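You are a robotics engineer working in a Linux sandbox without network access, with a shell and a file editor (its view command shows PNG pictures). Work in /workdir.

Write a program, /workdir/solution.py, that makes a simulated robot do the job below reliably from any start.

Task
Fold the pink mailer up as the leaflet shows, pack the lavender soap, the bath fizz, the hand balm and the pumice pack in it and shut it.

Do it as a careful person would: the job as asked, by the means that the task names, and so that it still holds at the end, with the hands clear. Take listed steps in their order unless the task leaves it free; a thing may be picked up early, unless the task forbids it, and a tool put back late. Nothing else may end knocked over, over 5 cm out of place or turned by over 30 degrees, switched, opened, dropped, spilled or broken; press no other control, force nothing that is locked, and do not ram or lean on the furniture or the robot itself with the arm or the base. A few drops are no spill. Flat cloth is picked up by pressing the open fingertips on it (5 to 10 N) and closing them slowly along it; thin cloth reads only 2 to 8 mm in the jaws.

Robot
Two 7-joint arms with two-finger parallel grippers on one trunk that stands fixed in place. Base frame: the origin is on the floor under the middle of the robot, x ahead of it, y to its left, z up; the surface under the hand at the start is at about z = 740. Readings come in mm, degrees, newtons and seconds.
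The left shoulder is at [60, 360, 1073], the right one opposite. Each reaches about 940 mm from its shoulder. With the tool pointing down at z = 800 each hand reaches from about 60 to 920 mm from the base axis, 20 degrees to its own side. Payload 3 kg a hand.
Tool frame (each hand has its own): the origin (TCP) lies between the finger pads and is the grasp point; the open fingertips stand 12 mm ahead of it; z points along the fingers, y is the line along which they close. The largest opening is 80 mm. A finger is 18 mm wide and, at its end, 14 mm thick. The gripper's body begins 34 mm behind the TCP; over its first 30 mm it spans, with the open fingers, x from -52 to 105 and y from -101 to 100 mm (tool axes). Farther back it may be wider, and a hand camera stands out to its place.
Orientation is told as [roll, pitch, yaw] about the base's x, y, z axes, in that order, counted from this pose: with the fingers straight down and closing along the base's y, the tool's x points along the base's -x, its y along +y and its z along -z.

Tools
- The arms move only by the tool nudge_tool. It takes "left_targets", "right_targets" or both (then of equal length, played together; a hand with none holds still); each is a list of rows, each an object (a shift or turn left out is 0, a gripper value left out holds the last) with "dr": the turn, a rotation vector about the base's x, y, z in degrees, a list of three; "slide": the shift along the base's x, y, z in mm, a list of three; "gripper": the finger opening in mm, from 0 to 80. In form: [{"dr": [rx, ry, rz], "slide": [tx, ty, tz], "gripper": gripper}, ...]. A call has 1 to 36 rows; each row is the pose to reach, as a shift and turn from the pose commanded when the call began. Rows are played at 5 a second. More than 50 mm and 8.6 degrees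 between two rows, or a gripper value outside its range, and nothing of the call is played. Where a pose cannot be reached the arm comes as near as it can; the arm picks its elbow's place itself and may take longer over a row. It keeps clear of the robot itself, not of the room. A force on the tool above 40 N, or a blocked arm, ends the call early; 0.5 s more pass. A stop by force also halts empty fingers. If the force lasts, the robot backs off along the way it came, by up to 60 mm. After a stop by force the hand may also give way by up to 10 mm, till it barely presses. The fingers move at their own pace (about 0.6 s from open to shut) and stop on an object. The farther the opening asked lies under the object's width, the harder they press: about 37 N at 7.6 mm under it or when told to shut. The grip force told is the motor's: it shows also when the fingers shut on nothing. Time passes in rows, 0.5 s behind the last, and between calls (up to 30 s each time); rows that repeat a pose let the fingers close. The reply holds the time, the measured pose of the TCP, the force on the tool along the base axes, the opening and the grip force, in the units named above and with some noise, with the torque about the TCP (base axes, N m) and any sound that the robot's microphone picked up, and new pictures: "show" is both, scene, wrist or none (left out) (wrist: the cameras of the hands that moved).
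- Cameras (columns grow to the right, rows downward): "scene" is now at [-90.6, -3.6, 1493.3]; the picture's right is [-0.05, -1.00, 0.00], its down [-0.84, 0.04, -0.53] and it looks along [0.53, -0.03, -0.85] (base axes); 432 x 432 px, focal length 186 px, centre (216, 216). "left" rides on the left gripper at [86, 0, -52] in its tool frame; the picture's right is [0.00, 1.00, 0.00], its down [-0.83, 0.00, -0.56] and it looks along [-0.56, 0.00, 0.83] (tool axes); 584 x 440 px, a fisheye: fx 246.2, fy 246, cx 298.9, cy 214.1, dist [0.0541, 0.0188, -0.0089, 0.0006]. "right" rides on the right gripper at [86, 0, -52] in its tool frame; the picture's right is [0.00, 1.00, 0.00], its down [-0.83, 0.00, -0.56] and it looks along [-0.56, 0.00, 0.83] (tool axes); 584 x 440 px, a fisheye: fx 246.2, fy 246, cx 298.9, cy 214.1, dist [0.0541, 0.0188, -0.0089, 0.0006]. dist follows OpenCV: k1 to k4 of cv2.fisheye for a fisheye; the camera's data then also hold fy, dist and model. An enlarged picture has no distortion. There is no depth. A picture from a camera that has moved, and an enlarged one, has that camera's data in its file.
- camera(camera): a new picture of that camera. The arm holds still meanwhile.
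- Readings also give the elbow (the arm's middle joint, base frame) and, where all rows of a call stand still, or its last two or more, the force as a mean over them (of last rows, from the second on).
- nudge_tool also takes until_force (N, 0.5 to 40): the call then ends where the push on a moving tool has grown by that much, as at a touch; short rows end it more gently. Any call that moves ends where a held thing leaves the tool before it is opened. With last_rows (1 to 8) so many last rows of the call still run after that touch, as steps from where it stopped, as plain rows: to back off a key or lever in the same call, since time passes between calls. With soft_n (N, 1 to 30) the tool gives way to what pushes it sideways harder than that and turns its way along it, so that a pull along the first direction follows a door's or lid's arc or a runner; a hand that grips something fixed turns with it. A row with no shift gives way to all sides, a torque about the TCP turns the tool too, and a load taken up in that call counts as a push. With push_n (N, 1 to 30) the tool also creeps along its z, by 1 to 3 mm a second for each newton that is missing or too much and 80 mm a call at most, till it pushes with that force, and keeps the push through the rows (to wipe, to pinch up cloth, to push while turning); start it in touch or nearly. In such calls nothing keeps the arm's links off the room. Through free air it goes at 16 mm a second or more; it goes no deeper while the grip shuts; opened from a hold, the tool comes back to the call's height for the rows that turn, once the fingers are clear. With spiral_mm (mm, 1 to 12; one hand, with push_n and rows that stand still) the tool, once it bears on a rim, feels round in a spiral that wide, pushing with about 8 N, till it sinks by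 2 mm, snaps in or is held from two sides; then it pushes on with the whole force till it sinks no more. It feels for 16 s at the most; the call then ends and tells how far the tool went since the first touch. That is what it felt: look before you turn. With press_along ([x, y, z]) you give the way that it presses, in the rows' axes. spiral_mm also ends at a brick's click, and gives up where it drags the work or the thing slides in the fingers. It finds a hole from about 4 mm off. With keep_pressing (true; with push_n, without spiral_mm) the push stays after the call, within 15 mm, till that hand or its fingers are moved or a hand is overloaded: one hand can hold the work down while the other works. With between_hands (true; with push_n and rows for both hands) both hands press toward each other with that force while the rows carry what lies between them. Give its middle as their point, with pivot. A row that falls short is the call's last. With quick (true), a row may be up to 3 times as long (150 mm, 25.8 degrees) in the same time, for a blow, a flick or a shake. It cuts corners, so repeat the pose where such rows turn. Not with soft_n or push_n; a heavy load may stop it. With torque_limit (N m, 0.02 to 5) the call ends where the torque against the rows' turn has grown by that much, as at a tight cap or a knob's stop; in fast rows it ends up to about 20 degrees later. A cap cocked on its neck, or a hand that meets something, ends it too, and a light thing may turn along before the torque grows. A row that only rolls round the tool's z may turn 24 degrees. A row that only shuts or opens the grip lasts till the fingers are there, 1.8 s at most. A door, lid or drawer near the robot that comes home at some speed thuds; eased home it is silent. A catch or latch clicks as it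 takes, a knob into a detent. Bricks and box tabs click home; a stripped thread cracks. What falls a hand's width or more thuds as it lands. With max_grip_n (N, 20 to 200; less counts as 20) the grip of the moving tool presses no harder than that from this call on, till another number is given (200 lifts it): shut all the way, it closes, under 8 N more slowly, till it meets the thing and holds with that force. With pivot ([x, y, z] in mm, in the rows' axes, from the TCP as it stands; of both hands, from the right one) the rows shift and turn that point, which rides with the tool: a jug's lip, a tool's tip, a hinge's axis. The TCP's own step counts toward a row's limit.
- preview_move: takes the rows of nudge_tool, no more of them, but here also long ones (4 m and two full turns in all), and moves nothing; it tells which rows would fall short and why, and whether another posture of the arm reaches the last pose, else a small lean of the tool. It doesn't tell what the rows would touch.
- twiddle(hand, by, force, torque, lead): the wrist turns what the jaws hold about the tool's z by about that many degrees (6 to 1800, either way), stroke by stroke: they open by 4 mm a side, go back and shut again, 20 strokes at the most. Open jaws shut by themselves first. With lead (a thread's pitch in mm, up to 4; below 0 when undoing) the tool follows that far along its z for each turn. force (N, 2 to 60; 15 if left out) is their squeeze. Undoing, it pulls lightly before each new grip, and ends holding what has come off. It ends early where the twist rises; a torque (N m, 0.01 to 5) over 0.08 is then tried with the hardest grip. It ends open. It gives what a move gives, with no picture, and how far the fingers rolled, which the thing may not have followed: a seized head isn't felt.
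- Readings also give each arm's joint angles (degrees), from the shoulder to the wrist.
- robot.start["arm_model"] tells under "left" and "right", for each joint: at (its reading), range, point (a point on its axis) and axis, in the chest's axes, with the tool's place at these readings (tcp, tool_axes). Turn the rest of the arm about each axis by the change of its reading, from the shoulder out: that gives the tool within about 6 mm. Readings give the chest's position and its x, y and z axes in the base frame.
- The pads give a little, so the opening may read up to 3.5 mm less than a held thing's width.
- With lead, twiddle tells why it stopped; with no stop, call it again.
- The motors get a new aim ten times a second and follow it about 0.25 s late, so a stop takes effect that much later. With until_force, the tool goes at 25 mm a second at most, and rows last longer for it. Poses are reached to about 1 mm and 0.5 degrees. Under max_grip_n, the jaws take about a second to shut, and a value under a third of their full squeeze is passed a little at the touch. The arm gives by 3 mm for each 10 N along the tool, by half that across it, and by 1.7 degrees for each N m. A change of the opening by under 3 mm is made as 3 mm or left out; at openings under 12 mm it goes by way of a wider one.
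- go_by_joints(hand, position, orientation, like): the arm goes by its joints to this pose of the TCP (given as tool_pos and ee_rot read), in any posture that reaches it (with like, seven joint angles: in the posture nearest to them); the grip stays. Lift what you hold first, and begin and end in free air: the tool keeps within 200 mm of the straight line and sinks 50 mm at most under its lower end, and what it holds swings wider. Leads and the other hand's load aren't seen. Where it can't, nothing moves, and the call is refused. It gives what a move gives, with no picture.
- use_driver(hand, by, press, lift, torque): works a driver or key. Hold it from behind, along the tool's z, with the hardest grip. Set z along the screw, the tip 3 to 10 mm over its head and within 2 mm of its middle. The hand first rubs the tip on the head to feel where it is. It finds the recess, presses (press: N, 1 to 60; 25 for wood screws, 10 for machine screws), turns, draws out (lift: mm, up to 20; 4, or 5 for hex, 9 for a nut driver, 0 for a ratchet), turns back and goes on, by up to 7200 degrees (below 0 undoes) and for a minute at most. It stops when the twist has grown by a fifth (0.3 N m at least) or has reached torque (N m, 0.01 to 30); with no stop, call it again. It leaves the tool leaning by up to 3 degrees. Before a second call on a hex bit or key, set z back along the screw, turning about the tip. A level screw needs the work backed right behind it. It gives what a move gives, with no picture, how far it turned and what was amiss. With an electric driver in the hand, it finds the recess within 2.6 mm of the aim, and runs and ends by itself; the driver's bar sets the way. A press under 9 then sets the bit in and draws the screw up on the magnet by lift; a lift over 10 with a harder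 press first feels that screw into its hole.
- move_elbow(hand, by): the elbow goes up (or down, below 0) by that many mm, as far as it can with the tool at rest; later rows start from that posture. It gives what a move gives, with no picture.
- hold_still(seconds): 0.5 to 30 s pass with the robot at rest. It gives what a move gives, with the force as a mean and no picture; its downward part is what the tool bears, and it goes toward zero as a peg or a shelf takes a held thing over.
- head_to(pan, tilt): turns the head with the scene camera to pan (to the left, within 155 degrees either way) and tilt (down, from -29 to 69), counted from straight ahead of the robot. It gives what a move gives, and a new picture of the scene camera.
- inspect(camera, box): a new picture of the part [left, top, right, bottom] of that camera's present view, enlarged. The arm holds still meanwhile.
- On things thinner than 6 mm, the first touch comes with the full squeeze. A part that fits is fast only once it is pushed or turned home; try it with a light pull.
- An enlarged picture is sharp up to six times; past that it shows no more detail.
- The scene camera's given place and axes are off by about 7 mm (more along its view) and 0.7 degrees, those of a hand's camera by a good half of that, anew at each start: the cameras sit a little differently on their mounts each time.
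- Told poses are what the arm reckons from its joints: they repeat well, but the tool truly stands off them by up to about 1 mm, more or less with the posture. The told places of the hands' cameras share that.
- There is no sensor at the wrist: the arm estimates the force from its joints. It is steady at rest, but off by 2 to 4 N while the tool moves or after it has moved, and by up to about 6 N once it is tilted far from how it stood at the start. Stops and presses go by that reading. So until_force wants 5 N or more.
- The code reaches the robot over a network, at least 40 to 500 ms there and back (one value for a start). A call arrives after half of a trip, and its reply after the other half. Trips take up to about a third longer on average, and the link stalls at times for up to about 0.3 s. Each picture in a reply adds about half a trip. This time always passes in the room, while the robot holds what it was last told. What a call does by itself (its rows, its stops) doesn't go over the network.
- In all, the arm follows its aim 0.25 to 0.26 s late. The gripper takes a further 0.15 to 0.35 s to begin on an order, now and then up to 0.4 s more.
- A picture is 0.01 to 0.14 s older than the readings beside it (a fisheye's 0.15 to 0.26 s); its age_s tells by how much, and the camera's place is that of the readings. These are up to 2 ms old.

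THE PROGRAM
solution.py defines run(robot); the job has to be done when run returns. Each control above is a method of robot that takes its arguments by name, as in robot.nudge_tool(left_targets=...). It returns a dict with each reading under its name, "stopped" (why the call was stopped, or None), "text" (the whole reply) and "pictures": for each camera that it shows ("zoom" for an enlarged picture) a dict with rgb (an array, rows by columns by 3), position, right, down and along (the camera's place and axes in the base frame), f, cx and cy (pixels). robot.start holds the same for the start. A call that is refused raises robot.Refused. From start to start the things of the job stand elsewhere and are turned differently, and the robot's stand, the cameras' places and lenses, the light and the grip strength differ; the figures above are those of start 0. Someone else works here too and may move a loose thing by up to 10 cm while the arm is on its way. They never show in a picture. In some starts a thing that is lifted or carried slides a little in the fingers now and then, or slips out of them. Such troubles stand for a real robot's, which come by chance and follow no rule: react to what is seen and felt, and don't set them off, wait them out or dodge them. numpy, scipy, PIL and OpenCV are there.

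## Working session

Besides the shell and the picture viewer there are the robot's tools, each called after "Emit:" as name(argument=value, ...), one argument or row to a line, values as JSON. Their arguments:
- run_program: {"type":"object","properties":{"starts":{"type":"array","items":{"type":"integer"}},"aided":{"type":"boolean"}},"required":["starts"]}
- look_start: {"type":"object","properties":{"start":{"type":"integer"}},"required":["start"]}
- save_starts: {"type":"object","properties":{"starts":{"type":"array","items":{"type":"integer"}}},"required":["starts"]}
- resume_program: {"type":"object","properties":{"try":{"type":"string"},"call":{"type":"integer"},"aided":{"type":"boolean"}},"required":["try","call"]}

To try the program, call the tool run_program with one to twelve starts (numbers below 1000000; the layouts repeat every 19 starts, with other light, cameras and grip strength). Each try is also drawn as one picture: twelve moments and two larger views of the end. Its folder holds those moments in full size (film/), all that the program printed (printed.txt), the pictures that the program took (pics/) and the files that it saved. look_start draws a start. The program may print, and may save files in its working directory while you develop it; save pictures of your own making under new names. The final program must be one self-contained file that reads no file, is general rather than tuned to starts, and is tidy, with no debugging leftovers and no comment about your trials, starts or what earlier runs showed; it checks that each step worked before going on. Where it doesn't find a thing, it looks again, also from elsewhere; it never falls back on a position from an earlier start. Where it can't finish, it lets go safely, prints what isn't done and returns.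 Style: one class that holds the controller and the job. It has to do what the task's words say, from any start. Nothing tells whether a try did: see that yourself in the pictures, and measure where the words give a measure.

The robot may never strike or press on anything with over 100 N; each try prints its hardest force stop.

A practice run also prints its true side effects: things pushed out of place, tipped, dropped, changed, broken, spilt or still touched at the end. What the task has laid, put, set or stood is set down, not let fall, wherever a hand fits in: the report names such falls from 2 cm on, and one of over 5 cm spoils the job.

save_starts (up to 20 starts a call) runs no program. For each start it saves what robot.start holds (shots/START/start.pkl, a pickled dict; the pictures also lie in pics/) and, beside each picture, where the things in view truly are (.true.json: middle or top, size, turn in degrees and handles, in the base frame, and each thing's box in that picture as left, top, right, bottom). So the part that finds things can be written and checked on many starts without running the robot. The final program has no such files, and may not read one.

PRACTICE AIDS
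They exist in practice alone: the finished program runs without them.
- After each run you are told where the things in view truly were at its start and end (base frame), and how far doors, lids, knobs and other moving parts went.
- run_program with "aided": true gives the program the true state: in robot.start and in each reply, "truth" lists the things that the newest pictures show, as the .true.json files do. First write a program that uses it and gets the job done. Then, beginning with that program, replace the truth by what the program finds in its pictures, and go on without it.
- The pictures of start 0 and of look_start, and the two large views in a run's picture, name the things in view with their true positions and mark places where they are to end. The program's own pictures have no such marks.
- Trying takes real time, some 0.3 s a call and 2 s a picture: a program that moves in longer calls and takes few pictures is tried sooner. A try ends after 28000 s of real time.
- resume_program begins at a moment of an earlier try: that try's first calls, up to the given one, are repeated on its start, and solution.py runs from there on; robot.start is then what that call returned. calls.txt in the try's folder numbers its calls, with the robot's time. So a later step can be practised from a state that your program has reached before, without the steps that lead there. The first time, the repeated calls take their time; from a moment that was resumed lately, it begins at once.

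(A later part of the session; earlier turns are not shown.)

Emit:
run_program(
  starts=[57,59,63,65,66,67,68,71,72,73,74,75],
  aided=true,
)

```text
start 57: the program ran to its end; ended at 546 s after 312 calls; force stops 0; side effects: none; picture: runs/081_start57/film.png
truly, at the start (base frame, mm): pink mailer middle [569.0, 51.0, 741.0], turned 107.0 degrees; lavender soap middle [646.0, 360.0, 749.0], turned -19.0 degrees; pink mailer inside top [565.0, 50.0, 743.0], turned 107.0 degrees; bath fizz middle [756.0, 259.0, 749.0], turned -115.0 degrees; hand balm middle [773.0, -296.0, 749.0], turned -80.0 degrees; pumice pack middle [549.0, -321.0, 749.0], turned 126.0 degrees; pink mailer right wall top middle [521.0, 203.0, 741.0], turned to -0.0 degrees (shut 90.0, open 0.0); pink mailer right inner wall middle [511.0, 233.0, 741.0], turned to 0.0 degrees (shut 90.0, open 0.0); pink mailer right outer wall middle [530.0, 173.0, 741.0], turned to -0.0 degrees (shut 90.0, open 0.0); pink mailer right front ear middle [609.0, 187.0, 741.0], turned to -0.0 degrees (shut 90.0, open 0.0); pink mailer left inner wall middle [626.0, -132.0, 741.0], turned to -0.0 degrees (shut 90.0, open 0.0); pink mailer right back ear middle [458.0, 139.0, 741.0], turned to 0.0 degrees (shut 90.0, open 0.0); pink mailer left wall top middle [616.0, -102.0, 741.0], turned to -0.0 degrees (shut 90.0, open 0.0); pink mailer left outer wall middle [607.0, -71.0, 741.0], turned to -0.0 degrees (shut 90.0, open 0.0); pink mailer front wall middle [645.0, 75.0, 741.0], turned to 0.0 degrees (shut 90.0, open 0.0); pink mailer left back ear middle [528.0, -85.0, 741.0], turned to 0.0 degrees (shut 90.0, open 0.0)
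truly, at the end (base frame, mm): pink mailer middle [468.0, 11.0, 741.0], turned -88.0 degrees; pink mailer left wall top middle [464.0, 106.0, 800.0], turned to 90.4 degrees (shut 90.0, open 0.0); pink mailer right wall top middle [472.0, -84.0, 800.0], turned to 90.2 degrees (shut 90.0, open 0.0); pink mailer left outer wall middle [464.0, 109.0, 771.0], turned to 89.5 degrees (shut 90.0, open 0.0); pink mailer left inner wall middle [464.0, 102.0, 771.0], turned to 88.9 degrees (shut 90.0, open 0.0); pink mailer left lid wing middle [465.0, 95.0, 776.0], turned to 97.9 degrees (shut 90.0, open 0.0); pink mailer right outer wall middle [472.0, -88.0, 771.0], turned to 89.5 degrees (shut 90.0, open 0.0); pink mailer right inner wall middle [472.0, -80.0, 771.0], turned to 89.1 degrees (shut 90.0, open 0.0); pink mailer right lid wing middle [472.0, -71.0, 777.0], turned to 103.3 degrees (shut 90.0, open 0.0); pink mailer lid middle [468.0, 11.0, 797.0], turned to 91.5 degrees (shut 90.0, open 0.0); pink mailer front wall middle [416.0, 9.0, 770.0], turned to 89.3 degrees (shut 90.0, open 0.0); pink mailer tuck flap middle [419.0, 9.0, 769.0], turned to 88.0 degrees (shut 90.0, open 0.0); pink mailer back wall middle [519.0, 13.0, 771.0], turned to 91.2 degrees (shut 90.0, open 0.0)
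truly, parts that move: pink mailer right wall top turns from 90 (shut) to 0 (open) degrees: -0 at the start, -0 to 99.2 on the way, 90.2 at the end; pink mailer right inner wall turns from 90 (shut) to 0 (open) degrees: 0 at the start, 0 to 108.7 on the way, 89.1 at the end; pink mailer right outer wall turns from 90 (shut) to 0 (open) degrees: -0 at the start, -0 to 90.4 on the way, 89.5 at the end; pink mailer right front ear turns from 90 (shut) to 0 (open) degrees: -0 at the start, -27.8 to 164.3 on the way, 89.4 at the end; pink mailer left inner wall turns from 90 (shut) to 0 (open) degrees: -0 at the start, -0 to 109.4 on the way, 88.9 at the end; pink mailer right back ear turns from 90 (shut) to 0 (open) degrees: 0 at the start, -10.7 to 144.8 on the way, 89.4 at the end; pink mailer left wall top turns from 90 (shut) to 0 (open) degrees: -0 at the start, -0 to 99.2 on the way, 90.4 at the end; pink mailer left outer wall turns from 90 (shut) to 0 (open) degrees: -0 at the start, -0 to 90.5 on the way, 89.5 at the end
The mailer is folded, packed and shut.
t=545

start 59: the program ran to its end; ended at 517 s after 310 calls; force stops 1, the hardest at 40 N; side effects: none; picture: runs/081_start59/film.png
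truly, at the start (base frame, mm): pink mailer middle [485.0, 48.0, 741.0], turned 122.0 degrees; lavender soap middle [521.0, 231.0, 749.0], turned 129.0 degrees; pink mailer inside top [482.0, 46.0, 743.0], turned 122.0 degrees; bath fizz middle [457.0, 378.0, 749.0], turned 69.0 degrees; hand balm middle [441.0, -362.0, 749.0], turned -98.0 degrees; pumice pack middle [623.0, -234.0, 749.0], turned -143.0 degrees; pink mailer right front ear middle [490.0, 189.0, 741.0], turned to -0.0 degrees (shut 90.0, open 0.0); pink mailer front wall middle [553.0, 91.0, 741.0], turned to 0.0 degrees (shut 90.0, open 0.0); pink mailer right outer wall middle [418.0, 156.0, 741.0], turned to -0.0 degrees (shut 90.0, open 0.0); pink mailer right wall top middle [400.0, 183.0, 741.0], turned to -0.0 degrees (shut 90.0, open 0.0); pink mailer right inner wall middle [384.0, 210.0, 741.0], turned to 0.0 degrees (shut 90.0, open 0.0); pink mailer right back ear middle [356.0, 105.0, 741.0], turned to 0.0 degrees (shut 90.0, open 0.0); pink mailer back wall middle [417.0, 5.0, 741.0], turned to -0.0 degrees (shut 90.0, open 0.0); pink mailer left front ear middle [615.0, -9.0, 741.0], turned to -0.0 degrees (shut 90.0, open 0.0); pink mailer left back ear middle [481.0, -93.0, 741.0], turned to 0.0 degrees (shut 90.0, open 0.0); pink mailer left lid wing middle [408.0, -128.0, 741.0], turned to 0.0 degrees (shut 90.0, open 0.0)
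truly, at the end (base frame, mm): pink mailer middle [466.0, 5.0, 741.0], turned -93.0 degrees; pink mailer left wall top middle [470.0, 100.0, 800.0], turned to 90.0 degrees (shut 90.0, open 0.0); pink mailer right wall top middle [462.0, -90.0, 800.0], turned to 90.0 degrees (shut 90.0, open 0.0); pink mailer left outer wall middle [471.0, 104.0, 771.0], turned to 89.5 degrees (shut 90.0, open 0.0); pink mailer left inner wall middle [470.0, 97.0, 771.0], turned to 89.3 degrees (shut 90.0, open 0.0); pink mailer left lid wing middle [471.0, 89.0, 776.0], turned to 98.1 degrees (shut 90.0, open 0.0); pink mailer right outer wall middle [462.0, -93.0, 771.0], turned to 89.5 degrees (shut 90.0, open 0.0); pink mailer right inner wall middle [462.0, -86.0, 771.0], turned to 89.3 degrees (shut 90.0, open 0.0); pink mailer right lid wing middle [464.0, -77.0, 777.0], turned to 103.2 degrees (shut 90.0, open 0.0); pink mailer lid middle [467.0, 5.0, 797.0], turned to 91.5 degrees (shut 90.0, open 0.0); pink mailer front wall middle [414.0, 7.0, 770.0], turned to 89.2 degrees (shut 90.0, open 0.0); pink mailer tuck flap middle [417.0, 7.0, 769.0], turned to 88.1 degrees (shut 90.0, open 0.0); pink mailer back wall middle [517.0, 3.0, 771.0], turned to 91.2 degrees (shut 90.0, open 0.0)
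truly, parts that move: pink mailer right front ear turns from 90 (shut) to 0 (open) degrees: -0 at the start, -25.8 to 164 on the way, 89.4 at the end; pink mailer front wall turns from 90 (shut) to 0 (open) degrees: 0 at the start, 0 to 147.3 on the way, 89.2 at the end; pink mailer right outer wall turns from 90 (shut) to 0 (open) degrees: -0 at the start, -0 to 90.4 on the way, 89.5 at the end; pink mailer right wall top turns from 90 (shut) to 0 (open) degrees: -0 at the start, -0 to 99.1 on the way, 90 at the end; pink mailer right inner wall turns from 90 (shut) to 0 (open) degrees: 0 at the start, 0 to 109.8 on the way, 89.3 at the end; pink mailer right back ear turns from 90 (shut) to 0 (open) degrees: 0 at the start, -1.1 to 146.7 on the way, 89.5 at the end; pink mailer back wall turns from 90 (shut) to 0 (open) degrees: -0 at the start, -0 to 143.2 on the way, 91.2 at the end; pink mailer left front ear turns from 90 (shut) to 0 (open) degrees: -0 at the start, -25.8 to 164.6 on the way, 89.4 at the end
The mailer is folded, packed and shut.
t=517

start 63: the program ran to its end; ended at 738 s after 426 calls; force stops 3, the hardest at 44 N; side effects: none; picture: runs/081_start63/film.png
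truly, at the start (base frame, mm): pink mailer middle [506.0, 132.0, 741.0], turned 100.0 degrees; lavender soap middle [560.0, 363.0, 749.0], turned -62.0 degrees; pink mailer inside top [502.0, 131.0, 743.0], turned 100.0 degrees; bath fizz middle [647.0, 332.0, 749.0], turned -91.0 degrees; hand balm middle [467.0, -217.0, 749.0], turned -176.0 degrees; pumice pack middle [583.0, -283.0, 749.0], turned 5.0 degrees; pink mailer left inner wall middle [539.0, -57.0, 741.0], turned to -0.0 degrees (shut 90.0, open 0.0); pink mailer left wall top middle [534.0, -26.0, 741.0], turned to -0.0 degrees (shut 90.0, open 0.0); pink mailer left front ear middle [604.0, 30.0, 741.0], turned to -0.0 degrees (shut 90.0, open 0.0); pink mailer left outer wall middle [528.0, 6.0, 741.0], turned to -0.0 degrees (shut 90.0, open 0.0); pink mailer right inner wall middle [473.0, 320.0, 741.0], turned to -0.0 degrees (shut 90.0, open 0.0); pink mailer right wall top middle [479.0, 289.0, 741.0], turned to -0.0 degrees (shut 90.0, open 0.0); pink mailer right outer wall middle [484.0, 257.0, 741.0], turned to -0.0 degrees (shut 90.0, open 0.0); pink mailer right back ear middle [408.0, 234.0, 741.0], turned to 0.0 degrees (shut 90.0, open 0.0); mailer leaflet middle [873.0, 81.0, 873.0], turned -99.0 degrees; pink mailer right front ear middle [564.0, 261.0, 741.0], turned to -0.0 degrees (shut 90.0, open 0.0)
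truly, at the end (base frame, mm): pink mailer middle [467.0, 6.0, 741.0], turned -87.0 degrees; bath fizz middle [472.0, -29.0, 752.0], turned 3.0 degrees; hand balm middle [448.0, 38.0, 775.0], turned -177.0 degrees; pink mailer left wall top middle [463.0, 101.0, 800.0], turned to 90.2 degrees (shut 90.0, open 0.0); pink mailer right wall top middle [471.0, -89.0, 800.0], turned to 90.4 degrees (shut 90.0, open 0.0); pink mailer left lid wing middle [463.0, 90.0, 787.0], turned to 98.0 degrees (shut 90.0, open 0.0); pink mailer left outer wall middle [463.0, 104.0, 771.0], turned to 89.5 degrees (shut 90.0, open 0.0); pink mailer left inner wall middle [463.0, 97.0, 771.0], turned to 89.1 degrees (shut 90.0, open 0.0); pink mailer right lid wing middle [470.0, -76.0, 787.0], turned to 103.2 degrees (shut 90.0, open 0.0); pink mailer right front ear middle [442.0, -91.0, 770.0], turned to 89.4 degrees (shut 90.0, open 0.0); pink mailer right outer wall middle [472.0, -93.0, 771.0], turned to 89.5 degrees (shut 90.0, open 0.0); pink mailer right inner wall middle [471.0, -86.0, 771.0], turned to 88.9 degrees (shut 90.0, open 0.0); pink mailer lid middle [470.0, 6.0, 807.0], turned to 81.8 degrees (shut 90.0, open 0.0); pink mailer tuck flap middle [420.0, 4.0, 789.0], turned to 95.6 degrees (shut 90.0, open 0.0); pink mailer front wall middle [415.0, 3.0, 770.0], turned to 88.1 degrees (shut 90.0, open 0.0); pink mailer back wall middle [519.0, 8.0, 771.0], turned to 89.4 degrees (shut 90.0, open 0.0)
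truly, parts that move: pink mailer left inner wall turns from 90 (shut) to 0 (open) degrees: -0 at the start, -0 to 109.9 on the way, 89.1 at the end; pink mailer left wall top turns from 90 (shut) to 0 (open) degrees: -0 at the start, -0 to 99.3 on the way, 90.2 at the end; pink mailer left front ear turns from 90 (shut) to 0 (open) degrees: -0 at the start, -28 to 165.8 on the way, 89.4 at the end; pink mailer left outer wall turns from 90 (shut) to 0 (open) degrees: -0 at the start, -0 to 90.5 on the way, 89.5 at the end; pink mailer right inner wall turns from 90 (shut) to 0 (open) degrees: -0 at the start, -0 to 108.3 on the way, 88.9 at the end; pink mailer right wall top turns from 90 (shut) to 0 (open) degrees: -0 at the start, -0 to 99.1 on the way, 90.4 at the end; pink mailer right outer wall turns from 90 (shut) to 0 (open) degrees: -0 at the start, -0 to 90.4 on the way, 89.5 at the end; pink mailer right back ear turns from 90 (shut) to 0 (open) degrees: 0 at the start, -6.7 to 145.3 on the way, 89.4 at the end
Could not raise the front and back walls: stopped in row 14 (right hand): the force on the tool passed its limit at 40 N (the readings are from after the stop); the commanded pose is now the measured one
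Could not raise the front and back walls: stopped in row 9 (right hand): the force on the tool passed its limit at 40 N (the readings are from after the stop); the commanded pose is now the measured one
Could not shut the lid: the lid is not down
Could not shut the lid: the lid is not down
Could not shut the lid: the lid is not down
Could not shut the lid: the lid is not down
Could not shut the lid: the lid is not down
Not done: shut the lid
t=738

start 65: the program ran to its end; ended at 534 s after 312 calls; force stops 0; side effects: none; picture: runs/081_start65/film.png
truly, at the start (base frame, mm): pink mailer middle [509.0, 28.0, 741.0], turned -34.0 degrees; lavender soap middle [390.0, 298.0, 749.0], turned -178.0 degrees; pink mailer inside top [512.0, 31.0, 743.0], turned -34.0 degrees; bath fizz middle [521.0, 315.0, 749.0], turned -41.0 degrees; hand balm middle [631.0, -325.0, 749.0], turned 176.0 degrees; pumice pack middle [399.0, -324.0, 749.0], turned 9.0 degrees; pink mailer right front ear middle [563.0, -103.0, 741.0], turned to -0.0 degrees (shut 90.0, open 0.0); pink mailer front wall middle [465.0, -39.0, 741.0], turned to 0.0 degrees (shut 90.0, open 0.0); pink mailer right outer wall middle [615.0, -43.0, 741.0], turned to -0.0 degrees (shut 90.0, open 0.0); pink mailer right wall top middle [642.0, -61.0, 741.0], turned to -0.0 degrees (shut 90.0, open 0.0); pink mailer right inner wall middle [668.0, -78.0, 741.0], turned to -0.0 degrees (shut 90.0, open 0.0); pink mailer left lid wing middle [508.0, 221.0, 741.0], turned to 0.0 degrees (shut 90.0, open 0.0); pink mailer tuck flap middle [640.0, 223.0, 741.0], turned to -0.0 degrees (shut 90.0, open 0.0); pink mailer lid middle [598.0, 161.0, 741.0], turned to -0.0 degrees (shut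 90.0, open 0.0); pink mailer left front ear middle [368.0, 28.0, 741.0], turned to -0.0 degrees (shut 90.0, open 0.0); pink mailer left back ear middle [456.0, 159.0, 741.0], turned to 0.0 degrees (shut 90.0, open 0.0)
truly, at the end (base frame, mm): pink mailer middle [472.0, 2.0, 741.0], turned -93.0 degrees; pink mailer left wall top middle [476.0, 97.0, 799.0], turned to 90.7 degrees (shut 90.0, open 0.0); pink mailer right wall top middle [467.0, -93.0, 799.0], turned to 92.8 degrees (shut 90.0, open 0.0); pink mailer left outer wall middle [477.0, 100.0, 771.0], turned to 89.5 degrees (shut 90.0, open 0.0); pink mailer right outer wall middle [467.0, -97.0, 771.0], turned to 89.5 degrees (shut 90.0, open 0.0); pink mailer right front ear middle [438.0, -92.0, 769.0], turned to 89.4 degrees (shut 90.0, open 0.0); pink mailer left inner wall middle [476.0, 93.0, 771.0], turned to 88.6 degrees (shut 90.0, open 0.0); pink mailer right inner wall middle [468.0, -90.0, 771.0], turned to 86.5 degrees (shut 90.0, open 0.0); pink mailer left lid wing middle [477.0, 86.0, 776.0], turned to 97.5 degrees (shut 90.0, open 0.0); pink mailer right lid wing middle [469.0, -80.0, 777.0], turned to 103.3 degrees (shut 90.0, open 0.0); pink mailer lid middle [472.0, 2.0, 797.0], turned to 91.5 degrees (shut 90.0, open 0.0); pink mailer front wall middle [420.0, 4.0, 770.0], turned to 89.3 degrees (shut 90.0, open 0.0); pink mailer tuck flap middle [423.0, 4.0, 769.0], turned to 88.1 degrees (shut 90.0, open 0.0); pink mailer back wall middle [523.0, -1.0, 771.0], turned to 91.2 degrees (shut 90.0, open 0.0)
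truly, parts that move: pink mailer right front ear turns from 90 (shut) to 0 (open) degrees: -0 at the start, -25.1 to 166.1 on the way, 89.4 at the end; pink mailer front wall turns from 90 (shut) to 0 (open) degrees: 0 at the start, 0 to 147.2 on the way, 89.3 at the end; pink mailer right outer wall turns from 90 (shut) to 0 (open) degrees: -0 at the start, -0 to 90.4 on the way, 89.5 at the end; pink mailer right wall top turns from 90 (shut) to 0 (open) degrees: -0 at the start, -0 to 99 on the way, 92.8 at the end; pink mailer right inner wall turns from 90 (shut) to 0 (open) degrees: -0 at the start, -0 to 108.5 on the way, 86.5 at the end; pink mailer left lid wing turns from 90 (shut) to 0 (open) degrees: 0 at the start, -0.8 to 170.7 on the way, 97.5 at the end; pink mailer tuck flap turns from 90 (shut) to 0 (open) degrees: -0 at the start, -0 to 113.9 on the way, 88.1 at the end; pink mailer lid turns from 90 (shut) to 0 (open) degrees: -0 at the start, -25.1 to 91.5 on the way, 91.5 at the end
The mailer is folded, packed and shut.
t=533

start 66: the program ran to its end; ended at 535 s after 310 calls; force stops 0; side effects: none; picture: runs/081_start66/film.png
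truly, at the start (base frame, mm): pink mailer middle [453.0, 72.0, 741.0], turned -116.0 degrees; lavender soap middle [398.0, 348.0, 749.0], turned 56.0 degrees; pink mailer inside top [456.0, 71.0, 743.0], turned -116.0 degrees; bath fizz middle [505.0, 395.0, 749.0], turned 9.0 degrees; hand balm middle [417.0, -242.0, 749.0], turned -168.0 degrees; pumice pack middle [494.0, -249.0, 749.0], turned 83.0 degrees; pink mailer left inner wall middle [535.0, 245.0, 741.0], turned to -0.0 degrees (shut 90.0, open 0.0); pink mailer left wall top middle [521.0, 217.0, 741.0], turned to -0.0 degrees (shut 90.0, open 0.0); pink mailer right lid wing middle [550.0, -94.0, 741.0], turned to 0.0 degrees (shut 90.0, open 0.0); pink mailer left outer wall middle [507.0, 187.0, 741.0], turned to -0.0 degrees (shut 90.0, open 0.0); pink mailer left front ear middle [432.0, 212.0, 741.0], turned to -0.0 degrees (shut 90.0, open 0.0); pink mailer tuck flap middle [664.0, -29.0, 741.0], turned to -0.0 degrees (shut 90.0, open 0.0); pink mailer left back ear middle [574.0, 144.0, 741.0], turned to 0.0 degrees (shut 90.0, open 0.0); pink mailer lid middle [596.0, 4.0, 741.0], turned to -0.0 degrees (shut 90.0, open 0.0); mailer leaflet middle [839.0, 12.0, 873.0], turned -84.0 degrees; pink mailer right back ear middle [473.0, -68.0, 741.0], turned to 0.0 degrees (shut 90.0, open 0.0)
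truly, at the end (base frame, mm): pink mailer middle [476.0, 4.0, 741.0], turned -88.0 degrees; pink mailer left wall top middle [473.0, 99.0, 800.0], turned to 89.9 degrees (shut 90.0, open 0.0); pink mailer right wall top middle [479.0, -92.0, 800.0], turned to 90.2 degrees (shut 90.0, open 0.0); pink mailer left outer wall middle [473.0, 102.0, 771.0], turned to 89.5 degrees (shut 90.0, open 0.0); pink mailer left inner wall middle [473.0, 95.0, 771.0], turned to 89.4 degrees (shut 90.0, open 0.0); pink mailer left lid wing middle [475.0, 88.0, 776.0], turned to 98.0 degrees (shut 90.0, open 0.0); pink mailer right front ear middle [450.0, -93.0, 769.0], turned to 89.4 degrees (shut 90.0, open 0.0); pink mailer right outer wall middle [479.0, -95.0, 771.0], turned to 89.5 degrees (shut 90.0, open 0.0); pink mailer right inner wall middle [479.0, -88.0, 771.0], turned to 89.1 degrees (shut 90.0, open 0.0); pink mailer right lid wing middle [480.0, -79.0, 777.0], turned to 103.3 degrees (shut 90.0, open 0.0); pink mailer lid middle [477.0, 4.0, 797.0], turned to 91.5 degrees (shut 90.0, open 0.0); pink mailer front wall middle [424.0, 2.0, 770.0], turned to 89.2 degrees (shut 90.0, open 0.0); pink mailer tuck flap middle [427.0, 2.0, 769.0], turned to 88.1 degrees (shut 90.0, open 0.0); pink mailer back wall middle [527.0, 5.0, 771.0], turned to 91.2 degrees (shut 90.0, open 0.0)
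truly, parts that move: pink mailer left inner wall turns from 90 (shut) to 0 (open) degrees: -0 at the start, -0 to 109.2 on the way, 89.4 at the end; pink mailer left wall top turns from 90 (shut) to 0 (open) degrees: -0 at the start, -0 to 99 on the way, 89.9 at the end; pink mailer right lid wing turns from 90 (shut) to 0 (open) degrees: 0 at the start, -1.4 to 172 on the way, 103.3 at the end; pink mailer left outer wall turns from 90 (shut) to 0 (open) degrees: -0 at the start, -0 to 90.4 on the way, 89.5 at the end; pink mailer left front ear turns from 90 (shut) to 0 (open) degrees: -0 at the start, -27.8 to 164.4 on the way, 89.4 at the end; pink mailer tuck flap turns from 90 (shut) to 0 (open) degrees: -0 at the start, -0 to 114.5 on the way, 88.1 at the end; pink mailer left back ear turns from 90 (shut) to 0 (open) degrees: 0 at the start, -8.5 to 153.2 on the way, 89.5 at the end; pink mailer lid turns from 90 (shut) to 0 (open) degrees: -0 at the start, -24.5 to 91.5 on the way, 91.5 at the end
The mailer is folded, packed and shut.
t=534

start 67: the program ran to its end; ended at 547 s after 304 calls; force stops 0; side effects: none; picture: runs/081_start67/film.png
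truly, at the start (base frame, mm): pink mailer middle [343.0, -81.0, 741.0], turned -103.0 degrees; lavender soap middle [294.0, 126.0, 749.0], turned 62.0 degrees; pink mailer inside top [347.0, -82.0, 743.0], turned -103.0 degrees; bath fizz middle [459.0, 368.0, 749.0], turned 99.0 degrees; hand balm middle [460.0, -460.0, 749.0], turned -175.0 degrees; pumice pack middle [515.0, -324.0, 749.0], turned 74.0 degrees; pink mailer right lid wing middle [473.0, -224.0, 741.0], turned to 0.0 degrees (shut 90.0, open 0.0); pink mailer right back ear middle [393.0, -214.0, 741.0], turned to 0.0 degrees (shut 90.0, open 0.0); pink mailer right inner wall middle [299.0, -268.0, 741.0], turned to -0.0 degrees (shut 90.0, open 0.0); pink mailer right wall top middle [306.0, -237.0, 741.0], turned to -0.0 degrees (shut 90.0, open 0.0); pink mailer right outer wall middle [313.0, -206.0, 741.0], turned to -0.0 degrees (shut 90.0, open 0.0); pink mailer left lid wing middle [523.0, -13.0, 741.0], turned to 0.0 degrees (shut 90.0, open 0.0); pink mailer lid middle [498.0, -118.0, 741.0], turned to -0.0 degrees (shut 90.0, open 0.0); pink mailer left inner wall middle [387.0, 105.0, 741.0], turned to -0.0 degrees (shut 90.0, open 0.0); pink mailer left back ear middle [447.0, 15.0, 741.0], turned to 0.0 degrees (shut 90.0, open 0.0); pink mailer tuck flap middle [571.0, -136.0, 741.0], turned to -0.0 degrees (shut 90.0, open 0.0)
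truly, at the end (base frame, mm): pink mailer middle [443.0, 5.0, 741.0], turned -88.0 degrees; pink mailer left wall top middle [440.0, 100.0, 800.0], turned to 90.1 degrees (shut 90.0, open 0.0); pink mailer right wall top middle [447.0, -90.0, 800.0], turned to 90.1 degrees (shut 90.0, open 0.0); pink mailer left outer wall middle [440.0, 103.0, 771.0], turned to 89.5 degrees (shut 90.0, open 0.0); pink mailer left inner wall middle [440.0, 96.0, 771.0], turned to 89.2 degrees (shut 90.0, open 0.0); pink mailer left lid wing middle [441.0, 89.0, 776.0], turned to 98.6 degrees (shut 90.0, open 0.0); pink mailer right outer wall middle [447.0, -94.0, 771.0], turned to 89.5 degrees (shut 90.0, open 0.0); pink mailer right inner wall middle [447.0, -86.0, 771.0], turned to 89.1 degrees (shut 90.0, open 0.0); pink mailer right lid wing middle [447.0, -77.0, 777.0], turned to 103.3 degrees (shut 90.0, open 0.0); pink mailer lid middle [444.0, 5.0, 797.0], turned to 91.5 degrees (shut 90.0, open 0.0); pink mailer back wall middle [494.0, 7.0, 771.0], turned to 91.2 degrees (shut 90.0, open 0.0); pink mailer front wall middle [391.0, 3.0, 770.0], turned to 89.3 degrees (shut 90.0, open 0.0); pink mailer tuck flap middle [395.0, 3.0, 769.0], turned to 88.0 degrees (shut 90.0, open 0.0)
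truly, parts that move: pink mailer right lid wing turns from 90 (shut) to 0 (open) degrees: 0 at the start, -1.1 to 172 on the way, 103.3 at the end; pink mailer right back ear turns from 90 (shut) to 0 (open) degrees: 0 at the start, -7.9 to 146.2 on the way, 89.5 at the end; pink mailer right inner wall turns from 90 (shut) to 0 (open) degrees: -0 at the start, -0 to 109.6 on the way, 89.1 at the end; pink mailer right wall top turns from 90 (shut) to 0 (open) degrees: -0 at the start, -0 to 99.1 on the way, 90.1 at the end; pink mailer right outer wall turns from 90 (shut) to 0 (open) degrees: -0 at the start, -0 to 90.4 on the way, 89.5 at the end; pink mailer left lid wing turns from 90 (shut) to 0 (open) degrees: 0 at the start, -0.1 to 171.3 on the way, 98.6 at the end; pink mailer lid turns from 90 (shut) to 0 (open) degrees: -0 at the start, -23.9 to 91.5 on the way, 91.5 at the end; pink mailer left inner wall turns from 90 (shut) to 0 (open) degrees: -0 at the start, -0 to 109.5 on the way, 89.2 at the end
The mailer is folded, packed and shut.
t=546

start 68: the program ran to its end; ended at 589 s after 306 calls; force stops 2, the hardest at 40 N; side effects: none; picture: runs/081_start68/film.png
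truly, at the start (base frame, mm): pink mailer middle [482.0, -4.0, 741.0], turned -88.0 degrees; lavender soap middle [384.0, 219.0, 749.0], turned 143.0 degrees; pink mailer inside top [486.0, -4.0, 743.0], turned -88.0 degrees; bath fizz middle [403.0, 371.0, 749.0], turned -88.0 degrees; hand balm middle [430.0, -338.0, 749.0], turned -157.0 degrees; pumice pack middle [571.0, -418.0, 749.0], turned -167.0 degrees; pink mailer left inner wall middle [476.0, 187.0, 741.0], turned to -0.0 degrees (shut 90.0, open 0.0); pink mailer left wall top middle [477.0, 156.0, 741.0], turned to -0.0 degrees (shut 90.0, open 0.0); pink mailer left back ear middle [558.0, 116.0, 741.0], turned to 0.0 degrees (shut 90.0, open 0.0); pink mailer left outer wall middle [478.0, 123.0, 741.0], turned to -0.0 degrees (shut 90.0, open 0.0); pink mailer right inner wall middle [488.0, -195.0, 741.0], turned to -0.0 degrees (shut 90.0, open 0.0); pink mailer left lid wing middle [639.0, 109.0, 741.0], turned to 0.0 degrees (shut 90.0, open 0.0); pink mailer right wall top middle [487.0, -164.0, 741.0], turned to -0.0 degrees (shut 90.0, open 0.0); pink mailer right outer wall middle [486.0, -132.0, 741.0], turned to -0.0 degrees (shut 90.0, open 0.0); pink mailer left front ear middle [400.0, 111.0, 741.0], turned to -0.0 degrees (shut 90.0, open 0.0); pink mailer right back ear middle [565.0, -119.0, 741.0], turned to 0.0 degrees (shut 90.0, open 0.0)
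truly, at the end (base frame, mm): pink mailer middle [471.0, 1.0, 741.0], turned -89.0 degrees; pink mailer left wall top middle [470.0, 96.0, 799.0], turned to 90.6 degrees (shut 90.0, open 0.0); pink mailer right wall top middle [472.0, -94.0, 800.0], turned to 90.0 degrees (shut 90.0, open 0.0); pink mailer left outer wall middle [470.0, 100.0, 771.0], turned to 89.5 degrees (shut 90.0, open 0.0); pink mailer right outer wall middle [472.0, -97.0, 771.0], turned to 89.5 degrees (shut 90.0, open 0.0); pink mailer left inner wall middle [470.0, 93.0, 771.0], turned to 88.7 degrees (shut 90.0, open 0.0); pink mailer left lid wing middle [471.0, 85.0, 776.0], turned to 97.8 degrees (shut 90.0, open 0.0); pink mailer right inner wall middle [472.0, -90.0, 771.0], turned to 89.3 degrees (shut 90.0, open 0.0); pink mailer right lid wing middle [473.0, -81.0, 777.0], turned to 103.3 degrees (shut 90.0, open 0.0); pink mailer lid middle [471.0, 1.0, 797.0], turned to 91.5 degrees (shut 90.0, open 0.0); pink mailer front wall middle [419.0, 1.0, 770.0], turned to 89.2 degrees (shut 90.0, open 0.0); pink mailer tuck flap middle [422.0, 1.0, 769.0], turned to 88.1 degrees (shut 90.0, open 0.0); pink mailer back wall middle [522.0, 2.0, 771.0], turned to 91.2 degrees (shut 90.0, open 0.0)
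truly, parts that move: pink mailer left inner wall turns from 90 (shut) to 0 (open) degrees: -0 at the start, -0 to 109.4 on the way, 88.7 at the end; pink mailer left wall top turns from 90 (shut) to 0 (open) degrees: -0 at the start, -0 to 99.2 on the way, 90.6 at the end; pink mailer left back ear turns from 90 (shut) to 0 (open) degrees: 0 at the start, -0.9 to 145.3 on the way, 89.5 at the end; pink mailer left outer wall turns from 90 (shut) to 0 (open) degrees: -0 at the start, -0 to 90.4 on the way, 89.5 at the end; pink mailer right inner wall turns from 90 (shut) to 0 (open) degrees: -0 at the start, -0 to 108.4 on the way, 89.3 at the end; pink mailer left lid wing turns from 90 (shut) to 0 (open) degrees: 0 at the start, -1 to 170.5 on the way, 97.8 at the end; pink mailer right wall top turns from 90 (shut) to 0 (open) degrees: -0 at the start, -0 to 99 on the way, 90 at the end; pink mailer right outer wall turns from 90 (shut) to 0 (open) degrees: -0 at the start, -0 to 90.4 on the way, 89.5 at the end
The mailer is folded, packed and shut.
t=588

start 71: the program ran to its end; ended at 531 s after 303 calls; force stops 0; side effects: none; picture: runs/081_start71/film.png
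truly, at the start (base frame, mm): pink mailer middle [576.0, -143.0, 741.0], turned 59.0 degrees; lavender soap middle [444.0, 363.0, 749.0], turned -24.0 degrees; pink mailer inside top [573.0, -141.0, 743.0], turned 59.0 degrees; bath fizz middle [522.0, 152.0, 749.0], turned 16.0 degrees; hand balm middle [381.0, -276.0, 749.0], turned -27.0 degrees; pumice pack middle [515.0, -481.0, 749.0], turned 13.0 degrees; pink mailer right lid wing middle [496.0, 33.0, 741.0], turned to 0.0 degrees (shut 90.0, open 0.0); pink mailer right back ear middle [570.0, -1.0, 741.0], turned to 0.0 degrees (shut 90.0, open 0.0); pink mailer right wall top middle [660.0, -6.0, 741.0], turned to -0.0 degrees (shut 90.0, open 0.0); pink mailer right inner wall middle [676.0, 21.0, 741.0], turned to -0.0 degrees (shut 90.0, open 0.0); pink mailer right outer wall middle [643.0, -34.0, 741.0], turned to -0.0 degrees (shut 90.0, open 0.0); pink mailer lid middle [440.0, -60.0, 741.0], turned to -0.0 degrees (shut 90.0, open 0.0); pink mailer left inner wall middle [477.0, -306.0, 741.0], turned to -0.0 degrees (shut 90.0, open 0.0); pink mailer back wall middle [508.0, -101.0, 741.0], turned to -0.0 degrees (shut 90.0, open 0.0); pink mailer left wall top middle [493.0, -279.0, 741.0], turned to -0.0 degrees (shut 90.0, open 0.0); pink mailer tuck flap middle [376.0, -20.0, 741.0], turned to -0.0 degrees (shut 90.0, open 0.0)
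truly, at the end (base frame, mm): pink mailer middle [472.0, -1.0, 741.0], turned -89.0 degrees; pink mailer right wall top middle [473.0, -96.0, 800.0], turned to 89.9 degrees (shut 90.0, open 0.0); pink mailer left wall top middle [470.0, 94.0, 800.0], turned to 90.0 degrees (shut 90.0, open 0.0); pink mailer right outer wall middle [473.0, -99.0, 771.0], turned to 89.5 degrees (shut 90.0, open 0.0); pink mailer left outer wall middle [470.0, 98.0, 771.0], turned to 89.5 degrees (shut 90.0, open 0.0); pink mailer right inner wall middle [473.0, -92.0, 771.0], turned to 89.3 degrees (shut 90.0, open 0.0); pink mailer left inner wall middle [470.0, 91.0, 771.0], turned to 89.3 degrees (shut 90.0, open 0.0); pink mailer right lid wing middle [474.0, -83.0, 777.0], turned to 103.3 degrees (shut 90.0, open 0.0); pink mailer left lid wing middle [471.0, 83.0, 776.0], turned to 98.4 degrees (shut 90.0, open 0.0); pink mailer lid middle [472.0, -1.0, 797.0], turned to 91.5 degrees (shut 90.0, open 0.0); pink mailer front wall middle [420.0, -2.0, 770.0], turned to 89.2 degrees (shut 90.0, open 0.0); pink mailer tuck flap middle [423.0, -2.0, 769.0], turned to 88.1 degrees (shut 90.0, open 0.0); pink mailer back wall middle [522.0, 0.0, 771.0], turned to 91.2 degrees (shut 90.0, open 0.0)
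truly, parts that move: pink mailer right lid wing turns from 90 (shut) to 0 (open) degrees: 0 at the start, 0 to 172 on the way, 103.3 at the end; pink mailer right back ear turns from 90 (shut) to 0 (open) degrees: 0 at the start, -11.1 to 151.7 on the way, 89.5 at the end; pink mailer right wall top turns from 90 (shut) to 0 (open) degrees: -0 at the start, -0 to 98.9 on the way, 89.9 at the end; pink mailer right inner wall turns from 90 (shut) to 0 (open) degrees: -0 at the start, -0 to 109.5 on the way, 89.3 at the end; pink mailer right outer wall turns from 90 (shut) to 0 (open) degrees: -0 at the start, -0 to 90.4 on the way, 89.5 at the end; pink mailer lid turns from 90 (shut) to 0 (open) degrees: -0 at the start, -24.6 to 91.5 on the way, 91.5 at the end; pink mailer left inner wall turns from 90 (shut) to 0 (open) degrees: -0 at the start, -0 to 110.3 on the way, 89.3 at the end; pink mailer back wall turns from 90 (shut) to 0 (open) degrees: -0 at the start, -0 to 141.4 on the way, 91.2 at the end
The mailer is folded, packed and shut.
t=531

start 72: the program ran to its end; ended at 795 s after 397 calls; force stops 2, the hardest at 40 N; side effects: none; picture: runs/081_start72/film.png
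truly, at the start (base frame, mm): pink mailer middle [414.0, 93.0, 741.0], turned 154.0 degrees; lavender soap middle [679.0, 302.0, 749.0], turned 72.0 degrees; pink mailer inside top [412.0, 90.0, 743.0], turned 154.0 degrees; bath fizz middle [484.0, 263.0, 749.0], turned 141.0 degrees; hand balm middle [589.0, -96.0, 749.0], turned 44.0 degrees; pumice pack middle [569.0, -265.0, 749.0], turned 128.0 degrees; pink mailer left lid wing middle [441.0, -98.0, 741.0], turned to 0.0 degrees (shut 90.0, open 0.0); pink mailer left back ear middle [485.0, -29.0, 741.0], turned to 0.0 degrees (shut 90.0, open 0.0); pink mailer left inner wall middle [586.0, 9.0, 741.0], turned to -0.0 degrees (shut 90.0, open 0.0); pink mailer front wall middle [449.0, 165.0, 741.0], turned to 0.0 degrees (shut 90.0, open 0.0); pink mailer left wall top middle [558.0, 23.0, 741.0], turned to -0.0 degrees (shut 90.0, open 0.0); pink mailer left outer wall middle [529.0, 37.0, 741.0], turned to -0.0 degrees (shut 90.0, open 0.0); pink mailer left front ear middle [554.0, 113.0, 741.0], turned to -0.0 degrees (shut 90.0, open 0.0); pink mailer right front ear middle [343.0, 216.0, 741.0], turned to -0.0 degrees (shut 90.0, open 0.0); pink mailer lid middle [344.0, -50.0, 741.0], turned to -0.0 degrees (shut 90.0, open 0.0); pink mailer tuck flap middle [311.0, -117.0, 741.0], turned to -0.0 degrees (shut 90.0, open 0.0)
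truly, at the end (base frame, mm): pink mailer middle [485.0, 3.0, 741.0], turned -90.0 degrees; pink mailer left wall top middle [485.0, 99.0, 800.0], turned to 89.4 degrees (shut 90.0, open 0.0); pink mailer right wall top middle [485.0, -92.0, 800.0], turned to 90.0 degrees (shut 90.0, open 0.0); pink mailer left outer wall middle [485.0, 102.0, 771.0], turned to 89.5 degrees (shut 90.0, open 0.0); pink mailer left inner wall middle [485.0, 95.0, 771.0], turned to 89.9 degrees (shut 90.0, open 0.0); pink mailer right outer wall middle [485.0, -95.0, 771.0], turned to 89.5 degrees (shut 90.0, open 0.0); pink mailer left lid wing middle [486.0, 87.0, 776.0], turned to 98.6 degrees (shut 90.0, open 0.0); pink mailer right inner wall middle [485.0, -88.0, 771.0], turned to 89.3 degrees (shut 90.0, open 0.0); pink mailer right lid wing middle [486.0, -79.0, 777.0], turned to 103.3 degrees (shut 90.0, open 0.0); pink mailer lid middle [485.0, 3.0, 797.0], turned to 91.5 degrees (shut 90.0, open 0.0); pink mailer front wall middle [433.0, 4.0, 770.0], turned to 89.3 degrees (shut 90.0, open 0.0); pink mailer tuck flap middle [436.0, 4.0, 769.0], turned to 88.1 degrees (shut 90.0, open 0.0); pink mailer back wall middle [536.0, 3.0, 771.0], turned to 91.2 degrees (shut 90.0, open 0.0)
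truly, parts that move: pink mailer left lid wing turns from 90 (shut) to 0 (open) degrees: 0 at the start, -0.8 to 171 on the way, 98.6 at the end; pink mailer left back ear turns from 90 (shut) to 0 (open) degrees: 0 at the start, -12.4 to 153.8 on the way, 89.5 at the end; pink mailer left inner wall turns from 90 (shut) to 0 (open) degrees: -0 at the start, -0 to 111.4 on the way, 89.9 at the end; pink mailer front wall turns from 90 (shut) to 0 (open) degrees: 0 at the start, 0 to 144.9 on the way, 89.3 at the end; pink mailer left wall top turns from 90 (shut) to 0 (open) degrees: -0 at the start, -0 to 90.2 on the way, 89.4 at the end; pink mailer left outer wall turns from 90 (shut) to 0 (open) degrees: -0 at the start, -0 to 90.5 on the way, 89.5 at the end; pink mailer left front ear turns from 90 (shut) to 0 (open) degrees: -0 at the start, -17.1 to 166.4 on the way, 89.4 at the end; pink mailer right front ear turns from 90 (shut) to 0 (open) degrees: -0 at the start, -17.1 to 161.5 on the way, 89.4 at the end
Could not put the gifts aside: stopped in row 1 (right hand): the held thing left the tool; the commanded pose is now the measured one
Could not fold up the first side: the side has sprung open
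The mailer is folded, packed and shut.
t=793

start 73: the program ran to its end; ended at 518 s after 300 calls; force stops 0; side effects: none; picture: runs/081_start73/film.png
truly, at the start (base frame, mm): pink mailer middle [491.0, -85.0, 741.0], turned -154.0 degrees; lavender soap middle [367.0, 335.0, 749.0], turned -147.0 degrees; pink mailer inside top [493.0, -89.0, 743.0], turned -154.0 degrees; bath fizz middle [636.0, 137.0, 749.0], turned -174.0 degrees; hand balm middle [341.0, -428.0, 749.0], turned 168.0 degrees; pumice pack middle [483.0, -463.0, 749.0], turned -64.0 degrees; pink mailer left front ear middle [562.0, 37.0, 741.0], turned to -0.0 degrees (shut 90.0, open 0.0); pink mailer right lid wing middle [463.0, -276.0, 741.0], turned to 0.0 degrees (shut 90.0, open 0.0); pink mailer tuck flap middle [593.0, -297.0, 741.0], turned to -0.0 degrees (shut 90.0, open 0.0); pink mailer front wall middle [456.0, -13.0, 741.0], turned to 0.0 degrees (shut 90.0, open 0.0); pink mailer lid middle [560.0, -229.0, 741.0], turned to -0.0 degrees (shut 90.0, open 0.0); pink mailer left outer wall middle [606.0, -30.0, 741.0], turned to -0.0 degrees (shut 90.0, open 0.0); pink mailer left wall top middle [635.0, -16.0, 741.0], turned to -0.0 degrees (shut 90.0, open 0.0); pink mailer left inner wall middle [663.0, -2.0, 741.0], turned to -0.0 degrees (shut 90.0, open 0.0); pink mailer right back ear middle [420.0, -207.0, 741.0], turned to 0.0 degrees (shut 90.0, open 0.0); pink mailer back wall middle [526.0, -158.0, 741.0], turned to -0.0 degrees (shut 90.0, open 0.0)
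truly, at the end (base frame, mm): pink mailer middle [470.0, 9.0, 741.0], turned -87.0 degrees; pink mailer left wall top middle [465.0, 104.0, 799.0], turned to 90.7 degrees (shut 90.0, open 0.0); pink mailer right wall top middle [474.0, -86.0, 799.0], turned to 90.8 degrees (shut 90.0, open 0.0); pink mailer left outer wall middle [465.0, 107.0, 771.0], turned to 89.5 degrees (shut 90.0, open 0.0); pink mailer left inner wall middle [466.0, 100.0, 771.0], turned to 88.6 degrees (shut 90.0, open 0.0); pink mailer left lid wing middle [467.0, 93.0, 776.0], turned to 98.3 degrees (shut 90.0, open 0.0); pink mailer right outer wall middle [474.0, -89.0, 771.0], turned to 89.5 degrees (shut 90.0, open 0.0); pink mailer right inner wall middle [474.0, -82.0, 771.0], turned to 88.5 degrees (shut 90.0, open 0.0); pink mailer right lid wing middle [474.0, -73.0, 777.0], turned to 103.3 degrees (shut 90.0, open 0.0); pink mailer lid middle [470.0, 9.0, 797.0], turned to 91.5 degrees (shut 90.0, open 0.0); pink mailer front wall middle [418.0, 7.0, 770.0], turned to 89.2 degrees (shut 90.0, open 0.0); pink mailer tuck flap middle [421.0, 7.0, 769.0], turned to 88.0 degrees (shut 90.0, open 0.0); pink mailer back wall middle [520.0, 11.0, 771.0], turned to 91.2 degrees (shut 90.0, open 0.0)
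truly, parts that move: pink mailer left front ear turns from 90 (shut) to 0 (open) degrees: -0 at the start, -34.2 to 166 on the way, 89.4 at the end; pink mailer right lid wing turns from 90 (shut) to 0 (open) degrees: 0 at the start, -0.9 to 172 on the way, 103.3 at the end; pink mailer tuck flap turns from 90 (shut) to 0 (open) degrees: -0 at the start, -0 to 113.5 on the way, 88 at the end; pink mailer front wall turns from 90 (shut) to 0 (open) degrees: 0 at the start, 0 to 149.9 on the way, 89.2 at the end; pink mailer lid turns from 90 (shut) to 0 (open) degrees: -0 at the start, -27.8 to 91.5 on the way, 91.5 at the end; pink mailer left outer wall turns from 90 (shut) to 0 (open) degrees: -0 at the start, -0 to 90.5 on the way, 89.5 at the end; pink mailer left wall top turns from 90 (shut) to 0 (open) degrees: -0 at the start, -0 to 99.2 on the way, 90.7 at the end; pink mailer left inner wall turns from 90 (shut) to 0 (open) degrees: -0 at the start, -0 to 106.8 on the way, 88.6 at the end
The mailer is folded, packed and shut.
t=517

start 74: the program ran to its end; ended at 548 s after 312 calls; force stops 0; side effects: none; picture: runs/081_start74/film.png
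truly, at the start (base frame, mm): pink mailer middle [539.0, 59.0, 741.0], turned -73.0 degrees; lavender soap middle [577.0, 303.0, 749.0], turned -66.0 degrees; pink mailer inside top [543.0, 61.0, 743.0], turned -73.0 degrees; bath fizz middle [675.0, 341.0, 749.0], turned -29.0 degrees; hand balm middle [400.0, -323.0, 749.0], turned 164.0 degrees; pumice pack middle [597.0, -352.0, 749.0], turned -80.0 degrees; pink mailer right inner wall middle [597.0, -123.0, 741.0], turned to -0.0 degrees (shut 90.0, open 0.0); pink mailer left inner wall middle [482.0, 242.0, 741.0], turned to -0.0 degrees (shut 90.0, open 0.0); pink mailer left wall top middle [492.0, 212.0, 741.0], turned to -0.0 degrees (shut 90.0, open 0.0); pink mailer right wall top middle [587.0, -93.0, 741.0], turned to -0.0 degrees (shut 90.0, open 0.0); pink mailer left back ear middle [580.0, 195.0, 741.0], turned to 0.0 degrees (shut 90.0, open 0.0); pink mailer right front ear middle [499.0, -76.0, 741.0], turned to -0.0 degrees (shut 90.0, open 0.0); pink mailer left outer wall middle [501.0, 181.0, 741.0], turned to -0.0 degrees (shut 90.0, open 0.0); pink mailer right outer wall middle [577.0, -62.0, 741.0], turned to -0.0 degrees (shut 90.0, open 0.0); pink mailer left lid wing middle [660.0, 210.0, 741.0], turned to 0.0 degrees (shut 90.0, open 0.0); pink mailer left front ear middle [429.0, 148.0, 741.0], turned to -0.0 degrees (shut 90.0, open 0.0)
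truly, at the end (base frame, mm): pink mailer middle [472.0, 3.0, 741.0], turned -92.0 degrees; pink mailer left wall top middle [476.0, 98.0, 800.0], turned to 90.4 degrees (shut 90.0, open 0.0); pink mailer right wall top middle [468.0, -92.0, 799.0], turned to 90.5 degrees (shut 90.0, open 0.0); pink mailer left outer wall middle [476.0, 101.0, 771.0], turned to 89.5 degrees (shut 90.0, open 0.0); pink mailer right outer wall middle [468.0, -96.0, 771.0], turned to 89.5 degrees (shut 90.0, open 0.0); pink mailer left inner wall middle [476.0, 94.0, 771.0], turned to 88.9 degrees (shut 90.0, open 0.0); pink mailer right front ear middle [439.0, -91.0, 769.0], turned to 89.4 degrees (shut 90.0, open 0.0); pink mailer left lid wing middle [477.0, 87.0, 776.0], turned to 98.4 degrees (shut 90.0, open 0.0); pink mailer right inner wall middle [468.0, -88.0, 771.0], turned to 88.8 degrees (shut 90.0, open 0.0); pink mailer right lid wing middle [470.0, -79.0, 777.0], turned to 103.3 degrees (shut 90.0, open 0.0); pink mailer lid middle [473.0, 3.0, 797.0], turned to 91.5 degrees (shut 90.0, open 0.0); pink mailer front wall middle [420.0, 5.0, 770.0], turned to 89.3 degrees (shut 90.0, open 0.0); pink mailer tuck flap middle [423.0, 5.0, 769.0], turned to 88.0 degrees (shut 90.0, open 0.0); pink mailer back wall middle [523.0, 1.0, 771.0], turned to 91.2 degrees (shut 90.0, open 0.0)
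truly, parts that move: pink mailer right inner wall turns from 90 (shut) to 0 (open) degrees: -0 at the start, -0 to 109.7 on the way, 88.8 at the end; pink mailer left inner wall turns from 90 (shut) to 0 (open) degrees: -0 at the start, -0 to 110.8 on the way, 88.9 at the end; pink mailer left wall top turns from 90 (shut) to 0 (open) degrees: -0 at the start, -0 to 99.1 on the way, 90.4 at the end; pink mailer right wall top turns from 90 (shut) to 0 (open) degrees: -0 at the start, -0 to 99 on the way, 90.5 at the end; pink mailer left back ear turns from 90 (shut) to 0 (open) degrees: 0 at the start, -10.4 to 146.8 on the way, 89.5 at the end; pink mailer right front ear turns from 90 (shut) to 0 (open) degrees: -0 at the start, -27.9 to 167.1 on the way, 89.4 at the end; pink mailer left outer wall turns from 90 (shut) to 0 (open) degrees: -0 at the start, -0 to 90.4 on the way, 89.5 at the end; pink mailer right outer wall turns from 90 (shut) to 0 (open) degrees: -0 at the start, -0 to 90.5 on the way, 89.5 at the end
The mailer is folded, packed and shut.
t=547

start 75: the program ran to its end; ended at 549 s after 330 calls; force stops 0; side effects: none; picture: runs/081_start75/film.png
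truly, at the start (base frame, mm): pink mailer middle [392.0, 54.0, 741.0], turned -88.0 degrees; lavender soap middle [319.0, 347.0, 749.0], turned 176.0 degrees; pink mailer inside top [396.0, 55.0, 743.0], turned -88.0 degrees; bath fizz middle [529.0, 337.0, 749.0], turned -158.0 degrees; hand balm middle [563.0, -224.0, 749.0], turned -36.0 degrees; pumice pack middle [533.0, -314.0, 749.0], turned 79.0 degrees; pink mailer left inner wall middle [384.0, 246.0, 741.0], turned to -0.0 degrees (shut 90.0, open 0.0); pink mailer left wall top middle [385.0, 214.0, 741.0], turned to -0.0 degrees (shut 90.0, open 0.0); pink mailer left back ear middle [466.0, 175.0, 741.0], turned to 0.0 degrees (shut 90.0, open 0.0); pink mailer right lid wing middle [556.0, -47.0, 741.0], turned to 0.0 degrees (shut 90.0, open 0.0); pink mailer left outer wall middle [386.0, 182.0, 741.0], turned to -0.0 degrees (shut 90.0, open 0.0); pink mailer left lid wing middle [547.0, 169.0, 741.0], turned to 0.0 degrees (shut 90.0, open 0.0); pink mailer right back ear middle [476.0, -60.0, 741.0], turned to 0.0 degrees (shut 90.0, open 0.0); mailer leaflet middle [796.0, 32.0, 873.0], turned -76.0 degrees; pink mailer right inner wall middle [400.0, -137.0, 741.0], turned to -0.0 degrees (shut 90.0, open 0.0); pink mailer right wall top middle [399.0, -105.0, 741.0], turned to -0.0 degrees (shut 90.0, open 0.0)
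truly, at the end (base frame, mm): pink mailer middle [451.0, -1.0, 741.0], turned -90.0 degrees; pink mailer right wall top middle [451.0, -96.0, 800.0], turned to 90.5 degrees (shut 90.0, open 0.0); pink mailer left wall top middle [451.0, 95.0, 799.0], turned to 90.6 degrees (shut 90.0, open 0.0); pink mailer right outer wall middle [451.0, -99.0, 771.0], turned to 89.5 degrees (shut 90.0, open 0.0); pink mailer left outer wall middle [451.0, 98.0, 771.0], turned to 89.5 degrees (shut 90.0, open 0.0); pink mailer right inner wall middle [451.0, -92.0, 771.0], turned to 88.8 degrees (shut 90.0, open 0.0); pink mailer left inner wall middle [451.0, 91.0, 771.0], turned to 88.7 degrees (shut 90.0, open 0.0); pink mailer left lid wing middle [452.0, 84.0, 776.0], turned to 97.1 degrees (shut 90.0, open 0.0); pink mailer right lid wing middle [452.0, -83.0, 777.0], turned to 103.3 degrees (shut 90.0, open 0.0); pink mailer lid middle [451.0, -1.0, 797.0], turned to 91.5 degrees (shut 90.0, open 0.0); pink mailer front wall middle [399.0, -1.0, 770.0], turned to 89.3 degrees (shut 90.0, open 0.0); pink mailer tuck flap middle [402.0, -1.0, 769.0], turned to 88.1 degrees (shut 90.0, open 0.0); pink mailer back wall middle [501.0, -1.0, 771.0], turned to 91.2 degrees (shut 90.0, open 0.0)
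truly, parts that move: pink mailer left inner wall turns from 90 (shut) to 0 (open) degrees: -0 at the start, -0 to 109.5 on the way, 88.7 at the end; pink mailer left wall top turns from 90 (shut) to 0 (open) degrees: -0 at the start, -0 to 99.1 on the way, 90.6 at the end; pink mailer left back ear turns from 90 (shut) to 0 (open) degrees: 0 at the start, -17.7 to 144.1 on the way, 89.5 at the end; pink mailer right lid wing turns from 90 (shut) to 0 (open) degrees: 0 at the start, 0 to 172 on the way, 103.3 at the end; pink mailer left outer wall turns from 90 (shut) to 0 (open) degrees: -0 at the start, -0 to 90.4 on the way, 89.5 at the end; pink mailer left lid wing turns from 90 (shut) to 0 (open) degrees: 0 at the start, -0.9 to 170.5 on the way, 97.1 at the end; pink mailer right back ear turns from 90 (shut) to 0 (open) degrees: 0 at the start, -17.7 to 153 on the way, 89.5 at the end; pink mailer right inner wall turns from 90 (shut) to 0 (open) degrees: -0 at the start, -0 to 107.8 on the way, 88.8 at the end
Could not pack the lavender soap: the fingers met something
The mailer is folded, packed and shut.
t=549
```

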